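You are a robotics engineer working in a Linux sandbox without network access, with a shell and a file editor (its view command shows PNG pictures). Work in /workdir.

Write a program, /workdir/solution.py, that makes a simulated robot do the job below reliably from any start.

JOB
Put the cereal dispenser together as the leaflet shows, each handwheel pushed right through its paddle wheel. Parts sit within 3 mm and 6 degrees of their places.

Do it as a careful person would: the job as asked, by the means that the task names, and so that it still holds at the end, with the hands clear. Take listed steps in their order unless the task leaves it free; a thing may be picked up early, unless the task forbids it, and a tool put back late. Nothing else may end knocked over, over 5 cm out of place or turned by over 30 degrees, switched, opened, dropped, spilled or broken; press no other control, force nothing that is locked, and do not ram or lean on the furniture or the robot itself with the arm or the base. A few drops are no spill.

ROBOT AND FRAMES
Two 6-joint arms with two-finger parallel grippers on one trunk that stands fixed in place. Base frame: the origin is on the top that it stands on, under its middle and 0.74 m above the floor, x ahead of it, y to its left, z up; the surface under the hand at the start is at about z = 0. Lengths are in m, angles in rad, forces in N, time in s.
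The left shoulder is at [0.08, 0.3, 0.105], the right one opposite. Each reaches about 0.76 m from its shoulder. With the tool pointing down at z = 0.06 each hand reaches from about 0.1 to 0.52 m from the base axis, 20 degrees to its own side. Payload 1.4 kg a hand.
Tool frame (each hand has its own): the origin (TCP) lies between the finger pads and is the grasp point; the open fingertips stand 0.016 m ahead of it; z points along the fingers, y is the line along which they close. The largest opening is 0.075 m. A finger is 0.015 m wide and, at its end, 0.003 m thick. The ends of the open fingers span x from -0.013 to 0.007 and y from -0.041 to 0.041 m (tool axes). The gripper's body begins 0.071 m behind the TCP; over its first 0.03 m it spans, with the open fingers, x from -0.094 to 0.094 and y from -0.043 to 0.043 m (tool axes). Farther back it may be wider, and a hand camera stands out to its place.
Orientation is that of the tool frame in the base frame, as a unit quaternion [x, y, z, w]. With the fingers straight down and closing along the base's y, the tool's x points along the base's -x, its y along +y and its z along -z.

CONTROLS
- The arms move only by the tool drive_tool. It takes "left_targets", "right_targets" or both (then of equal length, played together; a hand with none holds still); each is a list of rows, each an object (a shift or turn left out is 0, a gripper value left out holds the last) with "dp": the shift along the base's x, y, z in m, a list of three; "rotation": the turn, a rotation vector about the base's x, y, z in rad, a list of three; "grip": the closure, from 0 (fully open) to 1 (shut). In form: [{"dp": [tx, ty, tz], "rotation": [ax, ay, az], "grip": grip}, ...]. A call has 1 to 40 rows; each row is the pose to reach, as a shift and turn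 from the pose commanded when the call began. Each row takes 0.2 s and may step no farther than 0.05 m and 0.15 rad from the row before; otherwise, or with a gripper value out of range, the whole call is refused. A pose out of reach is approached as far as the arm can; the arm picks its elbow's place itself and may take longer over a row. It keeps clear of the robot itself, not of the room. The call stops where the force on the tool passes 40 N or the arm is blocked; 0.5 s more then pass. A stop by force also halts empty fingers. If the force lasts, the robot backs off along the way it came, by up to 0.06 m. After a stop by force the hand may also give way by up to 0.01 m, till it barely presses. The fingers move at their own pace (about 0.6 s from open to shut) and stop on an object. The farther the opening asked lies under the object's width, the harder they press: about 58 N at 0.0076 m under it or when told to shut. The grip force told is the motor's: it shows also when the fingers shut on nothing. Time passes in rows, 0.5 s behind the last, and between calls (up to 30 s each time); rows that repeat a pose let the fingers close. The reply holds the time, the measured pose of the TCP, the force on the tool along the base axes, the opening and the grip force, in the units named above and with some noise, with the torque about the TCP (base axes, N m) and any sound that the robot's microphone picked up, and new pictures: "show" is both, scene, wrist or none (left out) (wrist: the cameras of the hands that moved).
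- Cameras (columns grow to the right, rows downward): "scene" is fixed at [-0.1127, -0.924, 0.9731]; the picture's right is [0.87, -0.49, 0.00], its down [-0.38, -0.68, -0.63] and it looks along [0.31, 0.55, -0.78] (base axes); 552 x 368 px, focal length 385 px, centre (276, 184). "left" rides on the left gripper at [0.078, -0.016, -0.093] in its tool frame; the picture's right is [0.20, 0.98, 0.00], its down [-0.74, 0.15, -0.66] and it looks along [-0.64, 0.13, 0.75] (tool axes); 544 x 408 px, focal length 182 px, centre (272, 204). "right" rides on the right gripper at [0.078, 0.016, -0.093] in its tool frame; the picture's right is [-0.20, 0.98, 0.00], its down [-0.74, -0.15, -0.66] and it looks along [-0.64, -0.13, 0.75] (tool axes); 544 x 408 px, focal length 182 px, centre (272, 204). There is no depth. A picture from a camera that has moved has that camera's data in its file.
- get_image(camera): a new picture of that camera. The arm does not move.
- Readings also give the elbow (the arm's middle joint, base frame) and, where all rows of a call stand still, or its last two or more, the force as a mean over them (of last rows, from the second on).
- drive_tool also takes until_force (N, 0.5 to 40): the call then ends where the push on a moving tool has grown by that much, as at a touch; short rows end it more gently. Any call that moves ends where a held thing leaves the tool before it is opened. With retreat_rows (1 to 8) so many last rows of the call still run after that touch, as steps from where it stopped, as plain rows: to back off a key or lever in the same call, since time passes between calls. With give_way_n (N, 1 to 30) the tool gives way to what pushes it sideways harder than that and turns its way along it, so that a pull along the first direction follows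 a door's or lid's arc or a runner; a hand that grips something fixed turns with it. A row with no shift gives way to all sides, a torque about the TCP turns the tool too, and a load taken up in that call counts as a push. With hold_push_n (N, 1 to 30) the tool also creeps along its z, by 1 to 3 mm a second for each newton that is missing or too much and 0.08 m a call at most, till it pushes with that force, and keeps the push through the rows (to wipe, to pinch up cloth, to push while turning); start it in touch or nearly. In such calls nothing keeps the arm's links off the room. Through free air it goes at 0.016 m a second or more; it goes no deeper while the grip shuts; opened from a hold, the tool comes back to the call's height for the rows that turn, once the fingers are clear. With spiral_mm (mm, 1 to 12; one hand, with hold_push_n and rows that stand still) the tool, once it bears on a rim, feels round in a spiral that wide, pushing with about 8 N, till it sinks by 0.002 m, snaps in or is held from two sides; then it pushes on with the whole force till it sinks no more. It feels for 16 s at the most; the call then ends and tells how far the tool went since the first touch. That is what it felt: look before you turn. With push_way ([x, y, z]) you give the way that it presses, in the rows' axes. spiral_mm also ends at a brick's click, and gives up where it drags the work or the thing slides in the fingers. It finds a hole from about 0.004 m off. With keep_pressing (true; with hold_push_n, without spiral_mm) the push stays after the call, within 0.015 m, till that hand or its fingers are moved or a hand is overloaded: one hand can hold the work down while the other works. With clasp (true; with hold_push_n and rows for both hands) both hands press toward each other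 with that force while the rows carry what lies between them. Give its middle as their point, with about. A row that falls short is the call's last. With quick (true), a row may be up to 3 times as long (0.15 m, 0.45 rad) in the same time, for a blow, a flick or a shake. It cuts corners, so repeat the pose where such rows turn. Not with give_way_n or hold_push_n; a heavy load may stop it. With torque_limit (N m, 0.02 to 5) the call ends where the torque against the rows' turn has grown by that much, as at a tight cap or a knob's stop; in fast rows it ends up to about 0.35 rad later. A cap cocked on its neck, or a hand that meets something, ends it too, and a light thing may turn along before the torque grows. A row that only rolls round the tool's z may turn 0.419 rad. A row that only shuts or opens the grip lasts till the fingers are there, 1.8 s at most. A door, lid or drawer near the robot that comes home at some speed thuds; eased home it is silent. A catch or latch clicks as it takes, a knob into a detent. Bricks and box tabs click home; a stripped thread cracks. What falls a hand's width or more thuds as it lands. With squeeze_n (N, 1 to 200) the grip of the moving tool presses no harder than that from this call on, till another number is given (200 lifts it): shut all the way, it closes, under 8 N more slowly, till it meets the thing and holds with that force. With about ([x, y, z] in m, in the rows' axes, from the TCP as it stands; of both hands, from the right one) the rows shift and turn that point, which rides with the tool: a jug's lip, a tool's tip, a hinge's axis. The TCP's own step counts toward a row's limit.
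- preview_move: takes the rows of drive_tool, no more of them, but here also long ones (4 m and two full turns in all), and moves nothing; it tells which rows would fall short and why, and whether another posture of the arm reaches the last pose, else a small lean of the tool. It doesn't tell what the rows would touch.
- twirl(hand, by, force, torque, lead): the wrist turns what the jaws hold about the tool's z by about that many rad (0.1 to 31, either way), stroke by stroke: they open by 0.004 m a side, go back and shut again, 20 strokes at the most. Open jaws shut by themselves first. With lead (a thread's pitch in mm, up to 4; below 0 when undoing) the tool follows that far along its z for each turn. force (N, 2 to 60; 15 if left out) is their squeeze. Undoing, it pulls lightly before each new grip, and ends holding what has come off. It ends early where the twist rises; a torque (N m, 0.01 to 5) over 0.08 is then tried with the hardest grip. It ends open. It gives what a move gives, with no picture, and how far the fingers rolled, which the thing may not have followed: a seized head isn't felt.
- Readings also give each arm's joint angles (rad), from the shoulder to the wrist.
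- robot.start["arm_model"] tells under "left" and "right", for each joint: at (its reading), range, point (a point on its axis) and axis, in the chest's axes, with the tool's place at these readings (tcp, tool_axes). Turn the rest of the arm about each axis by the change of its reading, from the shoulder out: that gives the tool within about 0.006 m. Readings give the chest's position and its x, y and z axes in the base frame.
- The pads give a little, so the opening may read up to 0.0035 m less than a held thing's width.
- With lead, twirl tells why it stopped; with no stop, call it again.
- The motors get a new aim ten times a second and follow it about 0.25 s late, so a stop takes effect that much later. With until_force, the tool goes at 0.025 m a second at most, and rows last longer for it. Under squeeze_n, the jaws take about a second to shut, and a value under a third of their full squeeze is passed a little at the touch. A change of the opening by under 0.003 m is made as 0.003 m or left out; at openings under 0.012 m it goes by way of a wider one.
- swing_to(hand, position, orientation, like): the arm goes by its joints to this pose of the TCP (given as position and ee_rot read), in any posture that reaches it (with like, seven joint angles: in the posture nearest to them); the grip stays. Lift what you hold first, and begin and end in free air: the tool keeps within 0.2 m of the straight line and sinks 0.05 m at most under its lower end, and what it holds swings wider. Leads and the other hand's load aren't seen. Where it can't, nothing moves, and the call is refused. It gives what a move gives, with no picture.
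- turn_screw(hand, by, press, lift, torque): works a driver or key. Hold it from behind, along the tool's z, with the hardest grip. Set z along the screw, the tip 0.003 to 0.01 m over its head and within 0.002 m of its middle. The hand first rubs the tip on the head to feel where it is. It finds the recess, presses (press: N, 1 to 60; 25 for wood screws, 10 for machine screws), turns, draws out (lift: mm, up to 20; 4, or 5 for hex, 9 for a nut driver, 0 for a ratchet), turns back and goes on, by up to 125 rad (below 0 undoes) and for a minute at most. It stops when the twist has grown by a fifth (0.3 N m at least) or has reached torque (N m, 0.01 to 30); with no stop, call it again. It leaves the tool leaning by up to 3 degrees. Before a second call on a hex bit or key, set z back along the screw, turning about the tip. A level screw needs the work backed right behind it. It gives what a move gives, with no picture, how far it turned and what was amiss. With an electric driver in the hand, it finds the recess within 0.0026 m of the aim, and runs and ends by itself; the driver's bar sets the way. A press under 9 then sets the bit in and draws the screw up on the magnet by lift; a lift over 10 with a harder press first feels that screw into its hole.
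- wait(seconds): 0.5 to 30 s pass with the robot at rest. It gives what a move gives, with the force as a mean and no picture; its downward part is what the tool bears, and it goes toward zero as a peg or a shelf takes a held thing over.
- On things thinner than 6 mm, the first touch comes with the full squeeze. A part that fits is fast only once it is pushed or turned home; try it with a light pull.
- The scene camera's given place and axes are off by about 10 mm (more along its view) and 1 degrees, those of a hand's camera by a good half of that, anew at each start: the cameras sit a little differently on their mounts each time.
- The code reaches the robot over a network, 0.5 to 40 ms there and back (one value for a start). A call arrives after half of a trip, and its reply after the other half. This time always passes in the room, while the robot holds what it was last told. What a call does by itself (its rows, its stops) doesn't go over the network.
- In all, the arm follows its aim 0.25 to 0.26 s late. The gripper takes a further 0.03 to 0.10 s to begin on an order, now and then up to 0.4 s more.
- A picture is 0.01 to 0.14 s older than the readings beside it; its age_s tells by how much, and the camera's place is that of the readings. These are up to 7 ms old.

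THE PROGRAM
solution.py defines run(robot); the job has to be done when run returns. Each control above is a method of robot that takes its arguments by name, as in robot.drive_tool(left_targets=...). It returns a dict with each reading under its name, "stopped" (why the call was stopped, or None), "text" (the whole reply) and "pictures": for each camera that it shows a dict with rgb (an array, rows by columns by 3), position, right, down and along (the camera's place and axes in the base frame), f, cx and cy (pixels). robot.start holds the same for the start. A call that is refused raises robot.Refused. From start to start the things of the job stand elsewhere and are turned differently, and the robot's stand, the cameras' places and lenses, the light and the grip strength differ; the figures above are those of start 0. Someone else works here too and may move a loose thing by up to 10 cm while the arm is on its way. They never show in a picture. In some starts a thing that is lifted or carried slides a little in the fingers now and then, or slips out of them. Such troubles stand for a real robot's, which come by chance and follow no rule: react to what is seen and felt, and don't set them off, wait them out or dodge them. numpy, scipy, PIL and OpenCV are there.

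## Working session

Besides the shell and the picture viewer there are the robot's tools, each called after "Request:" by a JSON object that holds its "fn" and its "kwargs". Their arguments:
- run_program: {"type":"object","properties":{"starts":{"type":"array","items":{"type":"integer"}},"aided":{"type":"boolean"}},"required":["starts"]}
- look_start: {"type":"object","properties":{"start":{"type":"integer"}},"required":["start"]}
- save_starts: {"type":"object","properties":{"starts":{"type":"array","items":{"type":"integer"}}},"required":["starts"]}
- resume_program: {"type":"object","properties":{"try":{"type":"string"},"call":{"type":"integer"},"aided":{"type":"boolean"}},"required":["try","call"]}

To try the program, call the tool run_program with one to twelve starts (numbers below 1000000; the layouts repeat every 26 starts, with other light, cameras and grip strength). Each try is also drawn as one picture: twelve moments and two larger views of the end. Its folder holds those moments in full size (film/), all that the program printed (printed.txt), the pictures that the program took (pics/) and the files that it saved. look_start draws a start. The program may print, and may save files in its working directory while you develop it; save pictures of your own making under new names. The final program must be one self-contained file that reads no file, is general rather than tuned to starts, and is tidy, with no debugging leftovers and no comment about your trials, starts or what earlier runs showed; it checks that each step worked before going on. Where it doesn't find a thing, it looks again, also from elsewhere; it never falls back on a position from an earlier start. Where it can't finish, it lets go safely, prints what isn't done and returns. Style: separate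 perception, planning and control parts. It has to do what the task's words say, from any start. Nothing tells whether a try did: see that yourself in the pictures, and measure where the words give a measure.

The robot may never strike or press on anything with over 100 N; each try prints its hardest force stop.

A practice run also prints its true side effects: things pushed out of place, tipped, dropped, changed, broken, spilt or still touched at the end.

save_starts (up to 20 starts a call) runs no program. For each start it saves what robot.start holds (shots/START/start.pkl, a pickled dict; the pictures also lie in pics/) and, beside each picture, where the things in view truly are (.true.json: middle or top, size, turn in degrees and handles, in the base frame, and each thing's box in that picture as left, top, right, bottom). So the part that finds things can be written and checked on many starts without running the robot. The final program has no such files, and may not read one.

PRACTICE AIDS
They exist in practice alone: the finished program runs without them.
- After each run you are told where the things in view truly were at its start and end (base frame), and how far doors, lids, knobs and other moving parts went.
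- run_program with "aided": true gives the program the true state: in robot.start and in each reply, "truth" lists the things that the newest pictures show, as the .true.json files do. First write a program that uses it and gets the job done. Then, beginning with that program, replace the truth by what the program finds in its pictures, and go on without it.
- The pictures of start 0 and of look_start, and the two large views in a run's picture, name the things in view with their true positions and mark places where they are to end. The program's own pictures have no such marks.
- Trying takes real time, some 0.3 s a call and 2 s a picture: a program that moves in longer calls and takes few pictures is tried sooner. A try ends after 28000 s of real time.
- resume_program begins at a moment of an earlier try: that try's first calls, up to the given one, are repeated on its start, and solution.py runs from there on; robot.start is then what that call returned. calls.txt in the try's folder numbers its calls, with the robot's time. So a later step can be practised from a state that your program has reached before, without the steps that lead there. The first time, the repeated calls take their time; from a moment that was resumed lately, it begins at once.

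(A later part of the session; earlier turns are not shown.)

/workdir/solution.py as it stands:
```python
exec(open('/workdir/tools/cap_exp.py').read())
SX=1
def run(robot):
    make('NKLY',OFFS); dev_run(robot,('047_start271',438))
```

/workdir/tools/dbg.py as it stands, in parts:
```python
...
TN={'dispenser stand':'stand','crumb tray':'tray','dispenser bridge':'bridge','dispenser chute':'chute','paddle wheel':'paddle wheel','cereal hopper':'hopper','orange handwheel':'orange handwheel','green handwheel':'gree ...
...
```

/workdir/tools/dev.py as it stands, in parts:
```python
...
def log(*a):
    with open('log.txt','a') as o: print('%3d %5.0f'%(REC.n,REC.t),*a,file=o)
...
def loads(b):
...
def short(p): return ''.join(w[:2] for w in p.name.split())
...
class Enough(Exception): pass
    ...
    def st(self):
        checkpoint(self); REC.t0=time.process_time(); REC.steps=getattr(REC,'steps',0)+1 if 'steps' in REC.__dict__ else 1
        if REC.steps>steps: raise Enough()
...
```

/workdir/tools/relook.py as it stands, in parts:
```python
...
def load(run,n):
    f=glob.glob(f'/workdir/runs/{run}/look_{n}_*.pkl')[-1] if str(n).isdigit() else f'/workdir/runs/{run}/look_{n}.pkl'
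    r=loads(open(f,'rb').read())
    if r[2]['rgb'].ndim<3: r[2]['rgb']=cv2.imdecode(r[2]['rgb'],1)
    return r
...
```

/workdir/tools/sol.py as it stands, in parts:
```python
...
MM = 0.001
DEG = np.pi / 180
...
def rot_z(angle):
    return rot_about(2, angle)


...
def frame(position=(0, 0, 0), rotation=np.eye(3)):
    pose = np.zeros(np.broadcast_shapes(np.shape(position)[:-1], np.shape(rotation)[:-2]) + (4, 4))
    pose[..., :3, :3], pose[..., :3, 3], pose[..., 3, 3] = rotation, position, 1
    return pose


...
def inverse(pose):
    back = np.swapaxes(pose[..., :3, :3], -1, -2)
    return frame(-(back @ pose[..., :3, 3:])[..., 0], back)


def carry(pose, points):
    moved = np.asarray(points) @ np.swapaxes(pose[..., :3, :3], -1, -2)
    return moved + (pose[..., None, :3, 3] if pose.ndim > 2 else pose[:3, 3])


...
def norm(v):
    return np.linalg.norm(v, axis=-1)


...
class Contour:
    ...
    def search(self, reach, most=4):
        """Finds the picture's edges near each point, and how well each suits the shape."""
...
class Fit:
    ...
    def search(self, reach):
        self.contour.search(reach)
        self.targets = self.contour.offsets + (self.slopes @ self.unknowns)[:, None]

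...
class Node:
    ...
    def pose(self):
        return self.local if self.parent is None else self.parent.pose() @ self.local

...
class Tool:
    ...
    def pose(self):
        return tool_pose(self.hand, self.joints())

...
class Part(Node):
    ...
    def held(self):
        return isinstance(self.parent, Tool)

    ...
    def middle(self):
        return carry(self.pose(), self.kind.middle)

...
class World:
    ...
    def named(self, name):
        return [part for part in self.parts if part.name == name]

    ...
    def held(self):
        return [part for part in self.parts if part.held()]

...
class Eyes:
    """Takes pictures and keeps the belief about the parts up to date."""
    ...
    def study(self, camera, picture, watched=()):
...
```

```bash
cd /workdir && cat src/g_sight.py; cat tools/dev.py; cat tools/hbias.py
```

```text
# ======================================================================================
# Perception: following and finding the parts in a picture
# ======================================================================================

TABLE_LOW, TABLE_HIGH = np.array([-0.06, -0.92]), np.array([0.6, 0.41])
LEAFLET_X, LEAFLET_Y = 0.47, -0.25
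FIT_FLOOR, FINGER_FLOOR = spread(0.2, 0.12), spread(0.5, 1.0)
STRAYS = {"held": [spread((3, 0.4, 3), (0.7, 5, 0.7)), spread((7, 1, 7), (2.5, 14, 2.5))],
          "lying": [spread((3, 3, 0.3), (0.3, 0.3, 3)), spread((10, 10, 0.3), (0.3, 0.3, 10))],
          "seated": [spread(2, 3), spread(6, 8)]}
ENOUGH_SUPPORT = {"haze": 0.3, "steel": 0.33}


def open_table(spots):
    """Whether places on the table are clear of the robot's trunk and of where the leaflet stands."""
    behind = (spots[..., 0] > LEAFLET_X) & (spots[..., 1] > LEAFLET_Y)
    return np.all((spots > TABLE_LOW) & (spots < TABLE_HIGH), -1) & (norm(spots) > 0.07) & ~behind


def convincing(fit, strictness=1.0):
    enough = ENOUGH_SUPPORT.get(fit.shape.colour, 0.33) * strictness
    return fit.size >= 14 and fit.support >= enough and not fit.unproven.any()


class Sight:
    """One picture, from the scene camera or a hand's."""

    def __init__(self, world, name, picture):
        self.world, self.name, self.view, self.camera = world, name, View(picture), world.cameras[name]
        self.tool = world.tools.get(name)
        self.fits = {}

    def seen(self, pose):
        return inverse(self.camera.pose()) @ pose

    def calibrate_mount(self):
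        """Learns from the fingers' outline how the camera sits on its gripper; it is least sure along its view."""
        believed, fingers = self.camera.local, finger_shape(self.name, self.tool.opening)
        held = [Screen(part.kind.shape, self.seen(part.pose())) for part in self.world.known() if part.parent is self.tool]
        deviation = np.sqrt(np.diag(self.world.belief.covariance)[self.camera.slots][2])
        tries = []
        for depth in (0, -1.8, 1.8) if deviation > 3 * MM else (0,):
            self.camera.local = believed @ frame(depth * deviation * UP)
            twists = self.tool.twists() - adjoint(self.camera.local) @ self.camera.twists()
            doubt = self.world.belief.doubt(twists, FINGER_FLOOR)
            tries.append((Fit(self.view, fingers, inverse(self.camera.local), doubt, held), self.camera.local, twists))
        fit, local, twists = max(tries, key=lambda entry: entry[0].evidence)
        self.camera.local = local if convincing(fit, 1.3) else believed
        if convincing(fit, 1.3):
            self.world.belief.learn(twists, fit, FINGER_FLOOR)
        return fit

    def mask_robot(self, cell=4):
        view, balls = self.view, []
        for hand, tool in self.world.tools.items():
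            centres, radii = arm_balls(hand, tool.joints(), tool.opening)
            balls += list(np.c_[centres, radii + 9 * MM][-len(LINK_RADII) if hand == self.name else 0:])
            balls += [np.r_[arm_chain(hand, tool.joints())[0][1], 0.075], np.r_[arm_root(hand) - 0.06 * UP, 0.055]]
        centres, radii = carry(self.seen(at()), np.array(balls)[:, :3]), np.array(balls)[:, 3]
        rays = unit(view.rays(np.mgrid[0:view.size[0]:cell, 0:view.size[1]:cell].T + cell / 2)).astype(np.float32)
        along = rays @ centres.T.astype(np.float32)
        touched = (along > 0) & (along ** 2 > norm(centres) ** 2 - radii ** 2) & (norm(centres) > 1.05 * radii)
        depths = np.where(touched, along * rays[..., 2:], 9.0).min(-1).astype(np.float32)
        depths = cv2.resize(depths, view.size, interpolation=cv2.INTER_NEAREST)
        if self.tool:
            gripper = np.zeros(depths.shape, np.uint8)
            view.paint(gripper, carry(inverse(self.camera.local), finger_shape(self.name, self.tool.opening).triangles), 1)
            depths[cv2.dilate(gripper, np.ones((3, 3), np.uint8)) > 0] = 0
        view.cover_with(depths)

    def in_view(self, part):
        """Roughly how many pixels across the part looks, or 0 if it is out of the picture."""
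        middle = carry(self.seen(part.pose()), part.kind.middle)
        slack = np.arcsin(min(part.kind.radius / norm(middle), 1))
        inside = np.all(np.arctan2(np.abs(middle[:2]), middle[2]) < np.arctan(self.view.size / 2 / self.view.f) + slack)
        return 2 * self.view.f * slack * inside

    def screens(self, part):
        mine = carry(self.seen(part.pose()), part.kind.middle)
        found = []
        for other in self.world.known():
            pose = self.seen(other.pose())
            middle = carry(pose, other.kind.middle)
            gap = norm(unit(middle) - unit(mine)) - other.kind.radius / norm(middle) - part.kind.radius / norm(mine)
            if other is not part and gap < 0.1 and not (part.kind.shape.clear and other.kind is part.kind and other.parent is None):
                found.append(Screen(other.kind.shape, pose))
        return found

    def errors(self, part):
        """The twist of a part against the camera for each of the belief's errors."""
        return part.twists() - adjoint(inverse(self.seen(part.pose()))) @ self.camera.twists()

    def fit(self, part, stray=np.zeros(6), aligned=False):
        doubt = self.world.belief.doubt(self.errors(part), FIT_FLOOR) + part.looseness(stray)
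        fit = Fit(self.view, part.kind.shape, self.seen(part.pose()), doubt, self.screens(part), aligned)
        fit.unproven &= not part.seated()
        return fit

    def learn(self, part, fit):
        self.world.belief.learn(self.errors(part), fit, FIT_FLOOR)
        self.fits[part] = fit
        part.credit += fit.evidence
        if self.tool:
            part.misses, part.sightings = 0, part.sightings + 1
        if part.name == "chute" and not part.seated():
            self.check_holes(part)

    def check_holes(self, chute):
        """A chute looks alike from all four sides but for the holes in two walls, which break their even shading."""
        pose = self.seen(chute.pose())
        screens = [Screen(chute.kind.shape, pose)] + self.screens(chute)
        x, z = np.mgrid[-14:15:2, -10:11:2].reshape(2, -1)
        core, smooth = np.hypot(x, z) < 5, np.c_[x ** 0, x, z, x * x, x * z, z * z]
        for k, turn in enumerate(turns(rot_z, 4)):
            for face, rough, weight in ((29.1, 0.06, 1.0), (25.8, 0.13, 0.4)):
                spots = carry(pose @ turn, np.c_[x, np.full(len(x), face), HOLE_Z + z] * MM)
                shown, pixels = self.view.shows(spots), self.view.pixels(spots)
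                for screen in screens:
                    shown[shown] = ~screen.hides(spots[shown])
                sharpness = np.linalg.svd(np.linalg.lstsq(smooth[:, :3], pixels, rcond=None)[0][1:])[1][1]
                if shown[core].all() and shown.mean() > 0.7 and sharpness > 0.22:
                    shades = self.view.sample(self.view.logs, pixels)
                    uneven = norm(shades - smooth @ np.linalg.lstsq(smooth[shown], shades[shown], rcond=None)[0])[core]
                    vote = 2 * ramp(np.log(np.sqrt(np.mean(uneven ** 2)) / rough + 1e-6), -0.6, 0.6) - 1
                    chute.holes_seen += (-1) ** k * vote * weight * min(sharpness / 0.6, 1)
        if chute.holes_seen < 0:
            chute.turn_axes(ACROSS)
            chute.holes_seen *= -1

    def strays(self, part, fit):
        """Ways in which a part may have moved: its pose against its parent, the doubt of that, and how unlikely it is."""
        here, (near, far) = part.local, STRAYS["held" if part.held() else "seated" if part.parent else "lying"]
        found = [(here, near, 1), (here, far, 2)]
        if part.held():
            down = unit(-part.parent.pose()[2, :3] * [1, 0, 1])
            found += [(shifted(here, down * slide * MM), 0.4 * near, 1) for slide in (4, 8)]
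        if part.held() and not convincing(fit):
            found += [(turned(rot_y(angle * DEG)) @ here, far, 3) for angle in (-50, -25, 25, 50)]
        if fit.support > 0.2:
            slides = [here @ frame(axis * slide * MM) for axis in np.eye(3)[fit.unproven] for slide in range(-96, 97, 12)]
            fixed = 1 if part.held() else 2
            found += [(pose, near, 2) for pose in slides if abs(pose[fixed, 3] - here[fixed, 3]) < 0.3 * apart(pose, here)]
        return found

    def track_stray(self, part, fit):
        """Takes the part to have moved if that suits the picture clearly better, along the unproven axes if there are any."""
        merit = (lambda tried: tried.proofs[fit.unproven].min()) if fit.unproven.any() else lambda tried: tried.evidence
        best, least = (part.local, np.zeros(6)), max(merit(fit), 0)
        for part.local, stray, unlikely in self.strays(part, fit):
            moved = self.fit(part, stray)
            same_size = min(fit.size / max(moved.size, 1), 1) if convincing(fit, 1.15) else 1
            weighed = (same_size * merit(moved) - 1 - 2 * unlikely) / (1 + 0.12 * unlikely)
            if convincing(moved, 1.15) and moved.size > 30 and weighed > least:
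                best, least = (part.local, stray), weighed
        part.local = best[0]
        part.loosen(best[1])
        return self.fit(part) if best[1].any() else fit

    def follow(self, part, watched):
        """Corrects the belief by where the part shows. A watched one, or a loose one that fits badly, may have moved."""
        fit = self.fit(part)
        plain, poor = fit.size > 40 and fit.contour.share_seen > 0.45, not convincing(fit, 1.15)
        if (watched and (poor or not part.kind.shape.clear)) if part.seated() else (watched or plain and poor):
            fit = self.track_stray(part, fit)
        if convincing(fit):
            self.learn(part, fit)
        elif plain:
            part.misses += 1
            part.credit -= 0.2 * fit.size
        return fit

    def unexplained(self, colour, part):
        """The pixels of this colour that belong to neither the robot nor another known part."""
        taken = (self.view.cover < 0.25).astype(np.uint8)
        for other in self.world.known():
            if other is not part and other in self.fits and (other.kind is part.kind or not other.kind.shape.clear):
                self.view.paint(taken, carry(self.seen(other.pose()), other.kind.shape.triangles), 1)
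        taken = cv2.dilate(taken, np.ones((5, 5), np.uint8))
        return (self.view.colours[colour] > 0.5) & (taken == 0) & (self.view.cover > 8)

    def on_table(self, pixels, height):
        pose = self.camera.pose()
        rays = self.view.rays(pixels) @ pose[:3, :3].T
        return pose[:3, 3] + rays * ((height - pose[2, 3]) / np.minimum(rays[..., 2:], -1e-3))

    def seeds(self, part, colour, height):
        """Places at that height over the table where a patch of the colour shows."""
        mask = self.unexplained(colour, part)
        spots = self.on_table(np.c_[columns, rows], height)[:, :2]
        mask[rows, columns] = open_table(spots)
        scale = lambda spot: self.view.f / carry(self.seen(at()), spot)[..., 2].clip(0.05)
        if colour == "haze":
            grid = np.mgrid[0.08:0.57:0.045, -0.8:0.35:0.045, height:1:9].reshape(3, -1).T
            grid = grid[self.view.shows(carry(self.seen(at()), grid)) & (scale(grid) > 270) & open_table(grid[:, :2])]
            pixels = self.view.pixels(carry(self.seen(at()), grid))
            if not len(grid):
                return []
            filled = self.view.sample(cv2.blur(mask.astype(np.float32), (21, 21)), pixels)
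            return [grid[k] for k in np.argsort(-filled)[:24] if filled[k] > 0.25]
        _, _, stats, centres = cv2.connectedComponentsWithStats(mask.astype(np.uint8))
        spots = self.on_table(centres[1:], height)
        areas = stats[1:, cv2.CC_STAT_AREA] / scale(spots) ** 2
        fitting = (areas > 1e-4) & (areas < 6 * part.kind.radius ** 2) & (stats[1:, cv2.CC_STAT_AREA] > 15)
        return [spots[k] for k in np.argsort(-areas) if fitting[k]][:6]

    def guesses(self, part, lies):
        """Poses in which the part might lie by the patches of its colour, the likeliest first."""
        kind, ranked = part.kind, []
        step = np.clip(0.012 / kind.radius, 6 * DEG, 20 * DEG)
        for lie in lies:
            for colour, mark in kind.marks:
                mark = carry(lie, mark)
                for seed in self.seeds(part, colour, mark[2]):
                    distance = carry(self.seen(at()), seed)[2]
                    shifts = shift_grid(np.clip(self.view.f * min(0.5 * kind.radius, 0.03) / distance, 5, 40), 9)
                    best = (0.0, None)
                    for yaw in kind.headings(lie, step):
                        pose = frame(seed - rot_z(yaw) @ mark, rot_z(yaw)) @ lie
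                        contour = Contour(self.view, kind.shape, self.seen(pose), [], 50)
                        if contour.share_seen > 0.3 and len(contour.points) > 10:
                            scores = contour.likeness(shifts) / np.sqrt(contour.length.sum())
                            if scores.max() > best[0]:
                                pixel = self.view.pixels(carry(self.seen(at()), seed)) + shifts[scores.argmax()]
                                best = (scores.max(), shifted(pose, self.on_table(pixel, mark[2]) - seed))
                    if best[1] is not None:
                        ranked.append(best)
        return [pose for _, pose in sorted(ranked, key=lambda guess: -guess[0])]

    def find(self, part, lies):
        """Looks all over the picture for a part that is not where it was believed to be."""
        best, before = None, (part.parent, part.local, part.known, part.misses, self.world.belief.covariance.copy())
        others = [other for other in self.world.known() if other is not part and not other.held() and not other.misses]
        for guess in self.guesses(part, lies)[:2 + len(lies)]:
            part.lay(guess, 8, 6)
            mistaken = not self.tool and any(kind is part.kind and apart(pose, guess) < 0.04 for kind, pose in self.world.bare_spots)
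            if not mistaken and not any(part.overlaps(other) or other.overlaps(part) for other in others):
                fit = self.fit(part, aligned=True)
                likely = convincing(fit, 1.2) and fit.contour.share_seen > 0.3
                if likely and open_table((self.camera.pose() @ fit.pose)[:2, 3]) and (best is None or fit.evidence > best[0].evidence):
                    best = (fit, guess)
        part.parent, part.local, part.known, part.misses, self.world.belief.covariance = before
        if best:
            part.lay(best[1], 100, 30)
            part.sightings = part.credit = part.holes_seen = 0
            self.learn(part, best[0])
        return best is not None


class Eyes:
    """Takes pictures and keeps the belief about the parts up to date."""

    def __init__(self, robot, world):
        self.robot, self.world, self.views = robot, world, {}

    def would_show(self, hand, tool, parts):
        """How much of each of these parts' edges a hand's camera would see from a tool pose."""
        mount = self.world.cameras[hand].local
        poses = {part: inverse(mount) @ (part.local if part.parent is self.world.tools[hand] else inverse(tool) @ part.pose())
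                 for part in self.world.known() if part.parent or part in parts}
        screens = {part: Screen(part.kind.shape, pose) for part, pose in poses.items()}
        return np.array([Contour(self.views[hand], part.kind.shape, poses[part],
                                 [screens[other] for other in screens if other is not part], 40).length.sum() for part in parts])

    def look(self, camera, watched=()):
        return self.study(camera, self.robot.get_image(camera=camera)["pictures"][camera], watched)

    def study(self, camera, picture, watched=()):
        sight = Sight(self.world, camera, picture)
        if sight.tool:
            sight.calibrate_mount()
        sight.mask_robot()
        self.views[camera] = sight.view
        faint = lambda part: part.kind.shape.colour in ENOUGH_SUPPORT
        for part in sorted(self.world.known(), key=lambda part: (part in watched, faint(part), -sight.in_view(part))):
            if sight.in_view(part) > 15 and (sight.tool or not part.kind.shape.clear):
                sight.follow(part, part in watched)
        absent = set()
        for part in sorted(self.world.parts, key=lambda part: (faint(part), not part.known)):
            if any(other.parent is part for other in sight.fits):
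                part.misses = 0
            astray = part.known and part.misses and part.parent is None and part not in sight.fits
            if (astray or not part.known) and (sight.tool or not part.kind.shape.clear):
                if part.kind in absent or not sight.find(part, part.kind.lies if part.fallen else part.kind.lies[:1]):
                    absent.add(part.kind)
                    if part.known and part.misses > 1 and sight.tool:
                        self.world.forget(part)
        self.world.drop_doubles()
        return sight
"""Dev harness: exec'd by solution.py. Logs calls, pictures and checkpoints."""
import os
os.environ['OMP_NUM_THREADS']='1'; os.environ['OPENBLAS_NUM_THREADS']='1'
import sys,pickle,time,json,io,types,copy
sys.path.insert(0,'/workdir/tools')
exec(open('/workdir/tools/dbg.py').read())
import sol
class Rec:
    def __init__(s,robot,n=0): s.r=robot; s.n=n; s.start=robot.start; s.Refused=robot.Refused; s.truth={}; s.T=None; s.t=0; s.last=None
    def __getattr__(s,k):
        if k.startswith('__'): raise AttributeError(k)
        f=getattr(s.r,k)
        def g(**kw):
            r=f(**kw); s.n+=1; s.t=r.get('t',s.t); s.last=r
            if r.get('truth') and r.get('pictures'): s.T=r['truth']
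            if k=='drive_tool':
                with open('moves.pkl','ab') as o: pickle.dump((s.n,kw,{a:b for a,b in r.items() if a not in('pictures','truth')}),o)
                if r['stopped'] or 'short' in r['text'] or 'sound' in r['text'].lower(): log('  TEXT',r['stopped'],' | '.join([l for l in r['text'].split('\n') if not l.startswith(('left_','right_','chest','t:','truth','left joints','right joints'))][:3]))
            return r
        return g
REC=None
World.caution=1.0; Part.sightings=Part.credit=Part.holes_seen=Part.times_moved=0; Part.fallen=False; Part.grasp=None; Grasp.margins=1.0
def log(*a):
    with open('log.txt','a') as o: print('%3d %5.0f'%(REC.n,REC.t),*a,file=o)
class P(pickle.Pickler):
    def persistent_id(s,o):
        if isinstance(o,Rec): return 'robot'
        if isinstance(o,Kind): return 'kind:'+KN[id(o)]
KN={}
KINDS={}
def kinds():
    if not KINDS:
        KINDS.update({'stand':stand_kind(),'tray':tray_kind(),'bridge':bridge_kind(),'chute':chute_kind(),'paddle wheel':paddle_kind(),'hopper':hopper_kind()})
        for c in('orange','green'): KINDS[c+' handwheel']=handwheel_kind(c); KINDS[c+' lid']=lid_kind(c)
    return KINDS
class U(pickle.Unpickler):
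    def persistent_load(s,p): return REC if p=='robot' else kinds()[p[5:]]
def dumps(o,world):
    KN.update({id(p.kind):p.name for p in world.parts}); b=io.BytesIO(); P(b).dump(o); return b.getvalue()
def loads(b):
    o=U(io.BytesIO(b)).load()
    if isinstance(o,tuple): o[0].__dict__.setdefault('bare_spots',[])
    if isinstance(o,Job):
        o.world.setbacks=[x if isinstance(x,tuple) else (x,1.8) for x in o.world.__dict__.get('setbacks',[])]
        if hasattr(o,'arms'):
            o.hands={}
            for n,a in o.__dict__.pop('arms').items():
                h=o.hands[n]=Hand.__new__(Hand); h.__dict__.update(world=o.world,eyes=o.eyes,name=n,arm=a,tool=a.tool,gripped=None); a.__dict__.setdefault('vigour',np.ones(6))
        if o.planner:
            o.world.__dict__.setdefault('bare_spots',[])
            for a,b in zip(o.planner.seats,leaflet_seats(o.world)): a.__dict__.update({k:v for k,v in b.__dict__.items() if k not in("part","support") and not(k=='sound' and hasattr(a,k))})
    return o
def checkpoint(job,tag=''):
    for h in job.hands.values(): h.arm.reply={k:v for k,v in h.arm.reply.items() if k!='pictures'}
    v=job.eyes.views; job.eyes.views={}
    open('cp_%d.pkl'%REC.n,'wb').write(dumps(job,job.world)); log('CHECKPOINT',tag); job.eyes.views=v
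def short(p): return ''.join(w[:2] for w in p.name.split())
def true_of(p,W):
    T=getattr(REC,'T',None)
    if not T: return None
    REC.truth.update({t['name']:t for t in T if 'stand' in t['name']}); st=REC.truth.get('dispenser stand'); c=[t for t in T if TN.get(t['name'])==p.name]
    if not c or not st: return None
    S=frame((*st['centre'][:2],0),rot_z(st['yaw']*DEG)); m=carry(inverse(W.named('stand')[0].pose()),p.middle())
    t=min(c,key=lambda t:norm(carry(inverse(S),np.array(t['centre']))-m))
    return carry(inverse(S),np.array(t['centre'])),t,st,m
def truth(p,W):
    r=true_of(p,W)
    if r is None: return ''
    x,t,st,m=r
    return 'T %s yaw %d tilt %d z %s bel %s st %s'%((x/MM).round(1),t['yaw']-st['yaw'],t['tilt'],t['foot_top_z'],((m-x)/MM).round(0),st['centre'][:2])
def wrap(cls,name,after=None,before=None):
    f=getattr(cls,name)
    def g(self,*a,**k):
        if before: before(self,*a,**k)
        r=f(self,*a,**k)
        if after: after(self,r,*a,**k)
        return r
    setattr(cls,name,g)
class Enough(Exception): pass
sol.print=lambda *a,**k: None if str(a[0]).startswith('Trying') else print(*a,**k)
def hook(steps):
    study=Eyes.study
    def study2(self,camera,picture,watched=()):
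        T=getattr(REC,'T',None) if REC.n else REC.start.get('truth')
        with open('look_%d_%s.pkl'%(REC.n,camera),'wb') as o: o.write(dumps((self.world,camera,{**picture,'rgb':cv2.imencode('.png',picture['rgb'])[1]},list(watched),T),self.world))
        t=time.time(); tried={}; fol=Sight.follow; known=set(self.world.known())
        def fol2(s,part,w):
            f=fol(s,part,w); tried[part]=f; return f
        Sight.follow=fol2
        try: s=study(self,camera,picture,watched)
        finally: Sight.follow=fol
        out=''
        for p in self.world.parts:
            f=s.fits.get(p) or tried.get(p)
            if f is not None and (p in watched or f is not tried.get(p) or (p not in s.fits and p.misses)):
                out+=' %s%s %.2f/%d'%('!' if p not in s.fits else '+' if f is not tried.get(p) else '',short(p),f.support,f.size)
            if self.robot is not None and self.world.rests and (p in known)!=p.known: log('FOUND' if p.known else 'LOST',p.name,camera,(p.middle()/MM).round(),truth(p,self.world))
        log(' look',camera,out)
        return s
    Eyes.study=study2
    def gl(self,r,targets,*a,**k):
        e=offset(targets[-1],self.tool.pose()); R=targets[-1][:3,:3]
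        log('  glide err',(R@e[:3]/MM).round(1),(R@e[3:]/DEG).round(1),'F',self.reply[self.hand+'_contact_force'])
    wrap(Arm,'glide',gl); wrap(Arm,'haul',gl)
    wrap(Arm,'grip',lambda self,r,o:log('  grip %.0f -> %.1f'%(o/MM,self.tool.opening/MM)))
    wrap(Seat,'misfit',lambda self,r,gap:log('   misfit@%.0f %.1f %.1f'%(gap/MM,r[0]/MM,r[1]/MM),(offset(self.pose_at(gap),self.part.pose())/spread(1,1)).round(1)))
    wrap(Arm,'spiral',lambda self,r,t,a,i,rad:log('  circle',rad,'F',self.reply[self.hand+'_contact_force']))
    wrap(Job,'verify',None,lambda self,seat,shown:log('  verify',short(seat.part),shown,'%.2f'%seat.fault()))
    def done(self,r,m):
        p=m.part; log('  DONE',p.name,(offset(m.seat.local,p.local)/spread(1,1)).round(1) if m.seat and p.parent else '',truth(p,self.world))
    def mv(self,m):
        REC.move=m; log('MOVE',m.part.name,m.take.hand,'%.1f'%m.cost,'seat' if m.seat else m.put.place.pose[:2,3],joints_for(m.take.hand,m.take.tool)/DEG//1,joints_for(m.put.hand,m.put.tool)/DEG//1,'plan %.0fs'%(time.process_time()-REC.t0))
    wrap(Job,'carry_out',done,mv)
    def st(self):
        checkpoint(self); REC.t0=time.process_time(); REC.steps=getattr(REC,'steps',0)+1 if 'steps' in REC.__dict__ else 1
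        if REC.steps>steps: raise Enough()
    wrap(Job,'step',None,st)
    def rec(self):
        m=REC.__dict__.get('move'); log('TROUBLE',sys.exc_info()[1],truth(m.part,self.world) if m else '')
    wrap(Job,'recover',None,rec)
def dev_run(robot,resume=None,steps=99):
    global REC
    hook(steps); REC=Rec(robot,resume[1] if resume else 0)
    if resume:
        job=loads(open(min(glob.glob('/workdir/runs/%s*/cp_%d.pkl'%resume),key=len),'rb').read()); Job.survey=lambda s:None
        job.eyes.views={h:View(pickle.load(open('/workdir/shots/0/start.pkl','rb'))['pictures'][h]) for h in SIDES}
    else: job=Job(REC)
    try:
        try: job.assemble(); log('FINISHED')
        except (DeadEnd,Trouble,robot.Refused) as r: log('STOPPING',r)
        job.finish(); job.eyes.look('scene')
        for s in job.planner.seats if job.planner else ():
            r=true_of(s.part,job.world)
            if r is not None:
                want=carry(s.pose(at()),s.part.kind.middle); log('END',short(s.part),((r[0]-want)/MM).round(1),'yaw',(r[1]['yaw']-r[2]['yaw']+45)%90-45,'tilt',r[1]['tilt'],'bel %.2f'%(s.fault() if s.taken() else 9))
    except Enough: pass
"""hbias.py name support runs.. : true minus believed offset of a held part against its support, while aligning"""
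exec(open('/workdir/tools/dev.py').read())
import re
name,sup=sys.argv[1:3]; allb=[]
for d in sorted(sum([glob.glob('/workdir/runs/%s*'%r) for r in sys.argv[3:]],[])):
    try: L=open(d+'/log.txt').read().split('\n')
    except: continue
    cur=None; groups=[]; looked=None
    for l in L:
        w=l.split()
        if 'MOVE' in l:
            cur=None
            if name in l and 'seat' in l:
                q=[float(x) for x in re.findall(r'\[([^\]]*)\]',l)[-1].split()]; cur=dict(n=int(w[0]),q=q,hand=re.search('left|right',l)[0],b=[]); groups.append(cur)
        elif cur and 'look '+cur['hand'] in l: looked=int(w[0]); cur['lk']=l.split('look')[1][6:].strip()
        elif cur and 'misfit@' in l and int(w[0])==looked and int(w[2][7:])>8 and len(cur['b'])<4:
            e=np.array([float(x) for x in l[l.index('[')+1:l.index(']')].split()])
            try: W,cam,pic,wat,T=loads(open(d+'/look_%d_%s.pkl'%(looked,cur['hand']),'rb').read())
            except Exception as x: continue
            p=W.held()[0]; S=W.named('stand')[0].pose()
            c=[t for t in T or [] if TN.get(t['name'])==p.name]
            if not c: continue
            t=min(c,key=lambda t:norm(np.array(t['centre'])-p.middle())); u=[x for x in T if x['name'].endswith(sup) and x is not t and x['centre'][2]>.05 and norm((np.array(x['centre'])-t['centre'])[:2])<.03]
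            if not u: continue
            v=S[:3,:3].T@(np.array(t['centre'])-u[0]['centre'])/MM; h=p.kind.middle[2]/MM
            mid=e[:2]+h*DEG*np.array([e[4],-e[3]]); want={'hopper':92,'lid':74}[name]+int(w[2][7:])
            cur['b'].append(np.r_[v[:2]-mid,v[2]-want-e[2],(t['yaw']-u[0]['yaw']+45)%90-45-e[5]]); cur['side']=(inverse(S)@p.parent.pose())[0,3]-(inverse(S)@p.pose())[0,3]; cur['seen']=cur['lk']
    for g in groups:
        if g['b']:
            b=np.mean(g['b'],0); allb.append(b); print(d.split('/')[-1].replace('start',''),g['n'],g['hand'][0],'lean %d side %+d'%(180-sum(g['q'][1:4]),g['side']*1000),b.round(1),re.sub(r'0\.\d+/','',re.sub(r'!\S+ \S+','',g['seen']))[:60])
print(np.mean(allb,0),np.std(allb,0))
```

```bash
cd /workdir && export OMP_NUM_THREADS=1 OPENBLAS_NUM_THREADS=1 && cat > tools/hb2.py <<'E'
"""true minus believed centre of the held hopper, per look, in stand axes and camera axes"""
exec(open('/workdir/tools/dev.py').read())
import re
for d in sorted(sum([glob.glob('/workdir/runs/%s*'%r) for r in sys.argv[1:]],[])):
    L=open(d+'/log.txt').read().split('\n'); cur=None; n=0
    for l in L:
        w=l.split()
        if 'MOVE' in l:
            cur=re.search('left|right',l)[0] if 'hopper' in l and 'seat' in l else None; n=0
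            if cur: print(d.split('/')[-1],l[:20])
        elif cur and 'look '+cur in l:
            try: W,cam,pic,wat,T=loads(open(d+'/look_%d_%s.pkl'%(int(w[0]),cur),'rb').read())
            except Exception as x: continue
            if not W.held() or n>4: continue
            n+=1
            pic['rgb']=cv2.imdecode(pic['rgb'],1)
            s=Eyes(None,W).study(cam,pic,wat)
            if not W.held(): continue
            p=W.held()[0]; S=W.named('stand')[0].pose(); C=W.cameras[cam].pose()
            c=[t for t in T or [] if TN.get(t['name'])==p.name]; st=[t for t in T if 'stand' in t['name']]
            if not c or not st: print('   no truth'); continue
            t=min(c,key=lambda t:norm(np.array(t['centre'])-p.middle())); ST=frame((*st[0]['centre'][:2],0),rot_z(st[0]['yaw']*DEG))
            e=carry(inverse(ST),np.array(t['centre']))-carry(inverse(S),p.middle())
            print('  ',w[0],'stand',(e/MM).round(1),'cam',(C[:3,:3].T@S[:3,:3]@e/MM).round(1),'tilt',t['tilt'],'%.1f'%(np.arccos(abs(p.pose()[2,2]))/DEG),' '.join('%s %.2f/%d'%(short(q),f.support,f.size) for q,f in s.fits.items() if q is p or q.name in('stand','chute','bridge')))
E
python3 tools/hb2.py 047_start271 047_start276 047_start281 2>&1 | head -90; python3 - <<'E'
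import json,glob
f=glob.glob('/workdir/shots/0/**/*true.json',recursive=True)[0]
d=json.load(open(f)); print(d if isinstance(d,dict) and 0 else [x for x in (d if isinstance(d,list) else d['things']) if 'hopper' in x['name']][:1])
E
```

```text
047_start271 392   769 MOVE hoppe
   403 stand [-3.9 -3.  -0.1] cam [-0.5 -0.2 -4.9] tilt 3 2.8 ho 0.54/264
   406 stand [-1.3 -2.9  0.1] cam [ 0.   0.2 -3.2] tilt 2 1.4 ho 0.56/263
   408 stand [-0.2 -2.  -0.5] cam [-0.1 -0.5 -2. ] tilt 2 2.1 br 0.80/18 ch 0.65/159 ho 0.60/264
   415 stand [-0.6 -2.5 -0.6] cam [ 0.2 -0.6 -2.6] tilt 0 0.7 br 0.73/48 ch 0.64/232 ho 0.60/264
   417 stand [-0.1 -1.9  0. ] cam [-0.1  0.1 -1.9] tilt 0 0.6 br 0.75/46 ch 0.63/232 ho 0.61/263
047_start271 438   865 MOVE hoppe
   448 stand [-3.5 -2.6 -2.3] cam [-0.4 -2.3 -4.4] tilt 2 1.0 ho 0.47/250
   451 stand [-0.  -2.2  0.5] cam [-0.5  0.6 -2.1] tilt 1 0.5 ho 0.57/247
   453 stand [ 0.1 -3.3 -0.2] cam [-0.5 -0.2 -3.2] tilt 1 1.2 ho 0.63/220
   457 stand [-0.5 -3.6 -0.8] cam [ 0.  -0.7 -3.6] tilt 0 0.0 ho 0.61/219
   462 stand [-1.3 -3.4 -0.6] cam [ 0.8 -0.6 -3.5] tilt 1 1.0 ho 0.61/220
047_start271 494   993 MOVE hoppe
   496 stand [-0.6 -2.7 -0.2] cam [ 0.3 -0.2 -2.7] tilt 1 0.4 ho 0.62/219
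   499 stand [ 0.2 -2.6 -0.2] cam [-0.4 -0.1 -2.6] tilt 1 0.3 ho 0.61/218
   504 stand [ 0.4 -2.5 -0.6] cam [-0.7 -0.5 -2.5] tilt 0 0.7 ho 0.61/219
   507 stand [-0.3 -2.7 -1.1] cam [-0.1 -1.  -2.7] tilt 1 0.3 ho 0.61/219
   512 stand [-1.1 -2.7 -0.9] cam [ 0.7 -1.  -2.8] tilt 0 0.7 ho 0.61/219
047_start271 533  1081 MOVE hoppe
   535 stand [-0.9 -3.2 -1. ] cam [ 0.4 -1.1 -3.3] tilt 1 0.6 ho 0.60/219
   538 stand [-0.9 -3.9 -0.3] cam [ 0.4 -0.3 -4. ] tilt 1 0.1 ho 0.61/221
   540 stand [-0.6 -3.5 -1.2] cam [ 0.  -1.1 -3.5] tilt 1 0.2 ho 0.61/219
   545 stand [-1.7 -3.7 -0.8] cam [ 1.2 -0.9 -3.9] tilt 0 0.7 ho 0.62/219
   548 stand [ 0.  -3.4 -0.6] cam [-0.4 -0.5 -3.4] tilt 0 0.3 ho 0.61/219
047_start271 589  1206 MOVE hoppe
   599 stand [-2.8 -2.1  0.1] cam [-1.4  0.3 -3.2] tilt 2 3.0 ho 0.45/387
   602 stand [ 0.  -1.9  1.2] cam [-0.6  1.4 -1.6] tilt 5 4.9 ho 0.46/394
   604 stand [-0.3 -0.4  0.2] cam [ 0.3  0.2 -0.5] tilt 1 2.2 ch 0.63/58 ho 0.43/394
   608 stand [-0.3 -1.   1.2] cam [ 0.4  1.2 -1. ] tilt 1 0.7 br 0.75/29 ch 0.65/64 ho 0.46/394
   610 stand [-0.6 -1.   0.6] cam [ 0.5  0.6 -1. ] tilt 1 0.3 br 0.68/42 ch 0.59/60 ho 0.49/360
047_start276 394   806 MOVE hoppe
   402 stand [-1.7  1.8 -1.4] cam [ 0.6 -1.9 -2. ] tilt 2 1.8 ho 0.54/454
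   405 stand [ -0.6   1.1 -12.8] cam [ -1.  -12.7   1.6] tilt 3 1.5 br 0.44/28 ch 0.39/25 ho 0.54/449
   407 stand [ -0.2  -1.5 -13.7] cam [ -2.3 -13.6  -0.3] tilt 3 0.9 br 0.76/48 ch 0.65/204 ho 0.55/479
   423 stand [-2.2 -3.1 -9.1] cam [ 0.3 -9.5 -2.8] tilt 3 0.9 br 0.70/56 ch 0.62/234 ho 0.54/454
   424 stand [-2.1 -3.1 -9.1] cam [ 0.2 -9.5 -2.7] tilt 3 0.8 br 0.68/61 ch 0.62/234 ho 0.53/453
047_start276 425   869 MOVE hoppe
   427 stand [-0.7 -1.  -2.7] cam [ 0.2 -2.9 -0.7] tilt 5 8.4 br 0.61/49 ch 0.59/256 ho 0.58/402
   442 stand [-0.1 -2.5 -3.9] cam [-0.8 -3.8 -2.5] tilt 3 0.7 br 0.64/32 ch 0.62/200 ho 0.63/390
   447 stand [-0.1 -2.3 -6.5] cam [-1.2 -6.3 -2.4] tilt 5 1.8 br 0.70/28 ch 0.61/215 ho 0.65/412
   454 stand [-0.4 -1.8 -5.5] cam [-0.7 -5.5 -1.7] tilt 3 0.4 br 0.65/40 ch 0.62/219 ho 0.65/413
   459 stand [ 0.3 -3.1  0.2] cam [-0.5  0.3 -3. ] tilt 4 4.1 br 0.81/17 ch 0.61/197 ho 0.60/396
047_start276 490  1024 MOVE hoppe
   492 stand [ 0.2 -3.6  0.6] cam [-0.5  0.5 -3.5] tilt 1 0.8 br 0.53/26 ch 0.71/31 ch 0.57/193 ho 0.64/397
   496 stand [-0.2 -3.4  0.6] cam [-0.1  0.5 -3.4] tilt 0 0.4 br 0.71/37 ch 0.62/206 ho 0.65/397
   501 stand [ 0.2 -3.4  0.3] cam [-0.6  0.3 -3.3] tilt 0 0.1 br 0.73/40 ch 0.62/227 ho 0.65/397
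   506 stand [-0.4 -3.3  1. ] cam [ 0.1  0.9 -3.3] tilt 1 1.1 br 0.73/32 ch 0.61/216 ho 0.66/397
   510 stand [-0.2 -2.9  0.5] cam [-0.1  0.4 -2.9] tilt 0 0.5 br 0.69/37 ch 0.62/203 ho 0.66/397
047_start276 545  1156 MOVE hoppe
   556 stand [-0.3  0.6 -1.5] cam [ 0.5 -1.6  0.2] tilt 1 1.3 ho 0.59/474
   559 stand [ 0.5 -1.3 -0.9] cam [-0.9 -1.2 -0.8] tilt 15 15.2 ho 0.59/474
   561 stand [ 0.3 -2.4 -1. ] cam [-0.7 -1.3 -2.2] tilt 1 0.4 ho 0.58/471
   564 stand [-0.1 -2.5 -0.5] cam [-0.2 -0.9 -2.4] tilt 1 0.7 br 0.77/28 ch 0.57/23 ho 0.60/472
   566 stand [ 0.4 -1.8 -0.9] cam [-0.7 -1.1 -1.6] tilt 0 0.7 br 0.86/21 ch 0.61/23 ho 0.60/472
047_start281 353   711 MOVE hoppe
   362 stand [-0.8  1.2 -0.6] cam [ 1.1 -0.9 -0.7] tilt 2 1.6 ho 0.57/469
   365 stand [-1.  -2.3 -1.5] cam [ 0.1 -2.  -2.1] tilt 5 6.0 ho 0.53/460
   367 stand [-0.7 -1.4 -0.3] cam [ 0.5 -0.7 -1.4] tilt 3 2.6 br 0.65/71 ch 0.57/207 ho 0.59/460
   371 stand [-0.7 -1.4  0.1] cam [ 0.5 -0.2 -1.5] tilt 1 1.1 br 0.55/82 ch 0.57/223 ho 0.59/460
   373 stand [-1.2 -2.   0.6] cam [ 1.   0.1 -2.2] tilt 1 0.8 br 0.53/83 ch 0.57/223 ho 0.60/460
047_start281 387   782 MOVE hoppe
   397 stand [-2.4 -4.1  0.6] cam [-0.1 -0.3 -4.8] tilt 2 2.3 ho 0.55/461
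   400 stand [-0.3 -4.2  0. ] cam [-2.   0.1 -3.7] tilt 4 3.8 ho 0.61/459
   402 stand [ 1.2 -3.1  0.5] cam [-1.8  0.2 -2.9] tilt 2 1.9 br 0.82/21 ho 0.57/462
   407 stand [ 1.  -3.4 -0.2] cam [-1.6 -0.5 -3.1] tilt 1 1.2 br 0.66/34 ch 0.51/22 ho 0.57/461
   412 stand [ 0.4 -2.8 -0.5] cam [-1.  -0.7 -2.6] tilt 0 0.0 br 0.80/27 ch 0.40/29 ho 0.59/461
047_start281 443   906 MOVE hoppe
   445 stand [ 1.  -2.9  0.2] cam [-1.4 -0.  -2.7] tilt 1 1.4 br 0.66/30 ho 0.55/459
   450 stand [ 1.1 -3.5 -0.8] cam [-1.8 -1.  -3.2] tilt 1 0.9 br 0.65/30 ch 0.52/19 ho 0.59/458
   455 stand [ 0.7 -3.2 -0.6] cam [-1.4 -0.8 -2.9] tilt 0 0.1 br 0.66/36 ch 0.38/27 ho 0.58/460
   459 stand [ 1.1 -2.9 -0.2] cam [-1.6 -0.4 -2.6] tilt 1 0.8 br 0.64/32 ch 0.53/19 ho 0.59/459
   464 stand [ 0.4 -3.4 -0.4] cam [-1.  -0.7 -3.2] tilt 0 0.2 br 0.83/27 ch 0.45/33 ho 0.60/452
[{'name': 'cereal hopper', 'centre': [0.371, -0.089, 0.065], 'size': [0.095, 0.095, 0.13], 'yaw': -103.0, 'tilt': 0, 'foot_top_z': [0.0, 0.13], 'box': [274, 117, 302, 155]}]
```

```bash
cd /workdir && export OMP_NUM_THREADS=1 OPENBLAS_NUM_THREADS=1 && cat tools/relook.py && cat src/b_shape.py && COLS=1 python3 tools/relook.py 047_start276 501 2.4 fit
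```

```text
"""relook.py run n[,n..] [scale] [box] : redo looks offline and draw them"""
exec(open('/workdir/tools/dev.py').read())
def load(run,n):
    f=glob.glob(f'/workdir/runs/{run}/look_{n}_*.pkl')[-1] if str(n).isdigit() else f'/workdir/runs/{run}/look_{n}.pkl'
    r=loads(open(f,'rb').read())
    if r[2]['rgb'].ndim<3: r[2]['rgb']=cv2.imdecode(r[2]['rgb'],1)
    return r
def redo(run,n):
    W,cam,pic,watched,T=load(run,n); tried={}; fol=Sight.follow
    def fol2(s,part,w):
        f=fol(s,part,w); tried[part]=f; return f
    Sight.follow=fol2; s=Eyes(None,W).study(cam,pic,watched); Sight.follow=fol
    tried.update(s.fits); return W,s,tried,watched,T
if __name__=='__main__':
    run=min(glob.glob('/workdir/runs/%s*'%sys.argv[1]),key=len).split('/')[-1]; ims=[]
    sc=float(sys.argv[3]) if len(sys.argv)>3 else 1
    box=None if len(sys.argv)<5 else 'fit' if sys.argv[4]=='fit' else [int(v) for v in sys.argv[4].split(',')]
    for n in sys.argv[2].split(','):
        W,s,tried,watched,T=redo(run,n)
        print(n,' '.join('%s%s %.2f/%d'%('' if p in s.fits else '!',short(p),f.support,f.size) for p,f in tried.items() if f.size))
        fs=[f for p,f in tried.items() if box!='fit' or p is watched[0]]
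        ims.append(draw(s.view,fs if not os.environ.get('RAW') or box=='fit' else [],sc,box,text=n))
    sheet(ims,int(os.environ.get('COLS',min(len(ims),3 if sc!=1 else 2))))


# ======================================================================================
# Shapes of the parts (millimetres in the calls, metres in the results)
# ======================================================================================

def square(half_x, half_y, corner=0.0):
    """Outline of a rectangle, counter-clockwise, with rounded corners if asked."""
    points = []
    for k, (sx, sy) in enumerate(((1, 1), (-1, 1), (-1, -1), (1, -1))):
        for a in (np.linspace(0, 90, 3) + 90 * k) * DEG if corner else [0.0]:
            points.append((sx * (half_x - corner) + corner * np.cos(a),
                           sy * (half_y - corner) + corner * np.sin(a)))
    return np.array(points)


def circle(radius, sides=20):
    a = np.arange(sides) * 2 * np.pi / sides
    return radius * 1.006 * np.c_[np.cos(a), np.sin(a)]


ALONG_Y = turned(rot_x(-np.pi / 2))


class Shape:
    """Triangles that hide what lies behind them, edges to look for, and boxes to keep clear of."""

    def __init__(self, colour, clear=False):
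        self.colour, self.clear = colour, clear
        self.triangles = np.zeros((0, 3, 3))
        self.edges = np.zeros((0, 4, 3))
        self.outline_only = np.zeros(0, bool)
        self.edge_colours, self.bevels = [], np.zeros(0)
        self.boxes = []

    def add_edge(self, a, b, left, right, outline_only, colour, bevel=0.0):
        self.bevels = np.append(self.bevels, bevel * MM)
        self.edges = np.concatenate([self.edges, [[a, b, left, right]]])
        self.outline_only = np.append(self.outline_only, outline_only)
        self.edge_colours.append(colour or self.colour)

    def loft(self, rings, pose=np.eye(4), caps=(-1, 1), round_sides=False, soft=(), unseen=(),
             solid=True, colour=None, bevel=0.0):
        """Skins a list of (outline, height).

        A cap is the z direction that the end face looks along, or 0 for none. Soft rings and round
        sides show only where they are the outline; unseen rings are never looked for. The bevel is
        the radius by which the edges, or those of each ring, are rounded.
        """
        loops = [carry(pose, np.c_[o, np.full(len(o), z)] * MM) for o, z in rings]
        count, bevels = len(loops[0]), np.broadcast_to(bevel, len(rings))
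        ahead = (np.arange(count) + 1) % count
        bands = [unit(np.cross(hi[ahead] - lo, hi - lo[ahead])) for lo, hi in zip(loops, loops[1:])]
        ends = [np.tile(pose[:3, 2] * cap, (count, 1)) if cap else band
                for cap, band in zip(caps, (bands[0], bands[-1]))]
        faces = []
        for lo, hi, band in zip(loops, loops[1:], bands):
            for i, j in enumerate(ahead):
                faces += [(lo[i], lo[j], hi[j]), (lo[i], hi[j], hi[i])]
                self.add_edge(lo[j], hi[j], band[i], band[j], round_sides, colour, 0.0 if round_sides else bevels[0])
        normals = [ends[0]] + bands + [ends[1]]
        for k, loop in enumerate(loops):
            if k not in unseen:
                for i, j in enumerate(ahead):
                    self.add_edge(loop[i], loop[j], normals[k][i], normals[k + 1][i], k in soft, colour, bevels[k])
        for cap, loop in zip(caps, (loops[0], loops[-1])):
            if cap and solid:
                faces += [(loop[0], loop[i], loop[i + 1])[::cap] for i in range(1, count - 1)]
        self.triangles = np.concatenate([self.triangles, faces])

    def block(self, half_x, half_y, low, high, pose=np.eye(4), **options):
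        self.loft([(square(half_x, half_y), low), (square(half_x, half_y), high)], pose, **options)

    def plate(self, half_x, half_y, z, pose=np.eye(4), facing=1):
        """A face without edges."""
        p = carry(pose, np.c_[square(half_x, half_y), np.full(4, z)] * MM)
        self.triangles = np.concatenate([self.triangles, [p[[0, 1, 2]][::facing], p[[0, 2, 3]][::facing]]])

    def mark(self, outline, pose, colour=None):
        """A line drawn on a face that looks along the pose's z."""
        loop = carry(pose, np.c_[outline, np.zeros(len(outline))] * MM)
        for a, b in zip(loop, np.roll(loop, -1, 0)):
            self.add_edge(a, b, pose[:3, 2], pose[:3, 2], False, colour or "any")

    def keep_clear(self, half_x, half_y, low, high, x=0.0, y=0.0):
        self.boxes.append(np.array([[x, y, (low + high) / 2], [half_x, half_y, (high - low) / 2]]) * MM)

    def keep_walls_clear(self, half_x, half_y, low, high):
        for side in (-1, 1):
            self.keep_clear(half_x, 1.5, low, high, y=side * (half_y - 1.5))
            self.keep_clear(1.5, half_y, low, high, x=side * (half_x - 1.5))

    def skin(self, spacing=26 * MM):
        """Points spread over the boxes."""
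        points = []
        for centre, half in self.boxes:
            lines = [np.linspace(-h, h, int(2 * h / spacing) + 2) if h > 3 * MM else [0.0] for h in half]
            points += list(centre + np.stack(np.meshgrid(*lines), -1).reshape(-1, 3))
        return np.array(points)[np.unique(np.round(np.array(points) / (9 * MM)), axis=0, return_index=True)[1]]
501 br 0.73/40 ch 0.62/227 !grha 0.60/11 grli 0.55/35 pawh 0.36/196 !st 0.54/10 ho 0.47/233 ho 0.65/397
```

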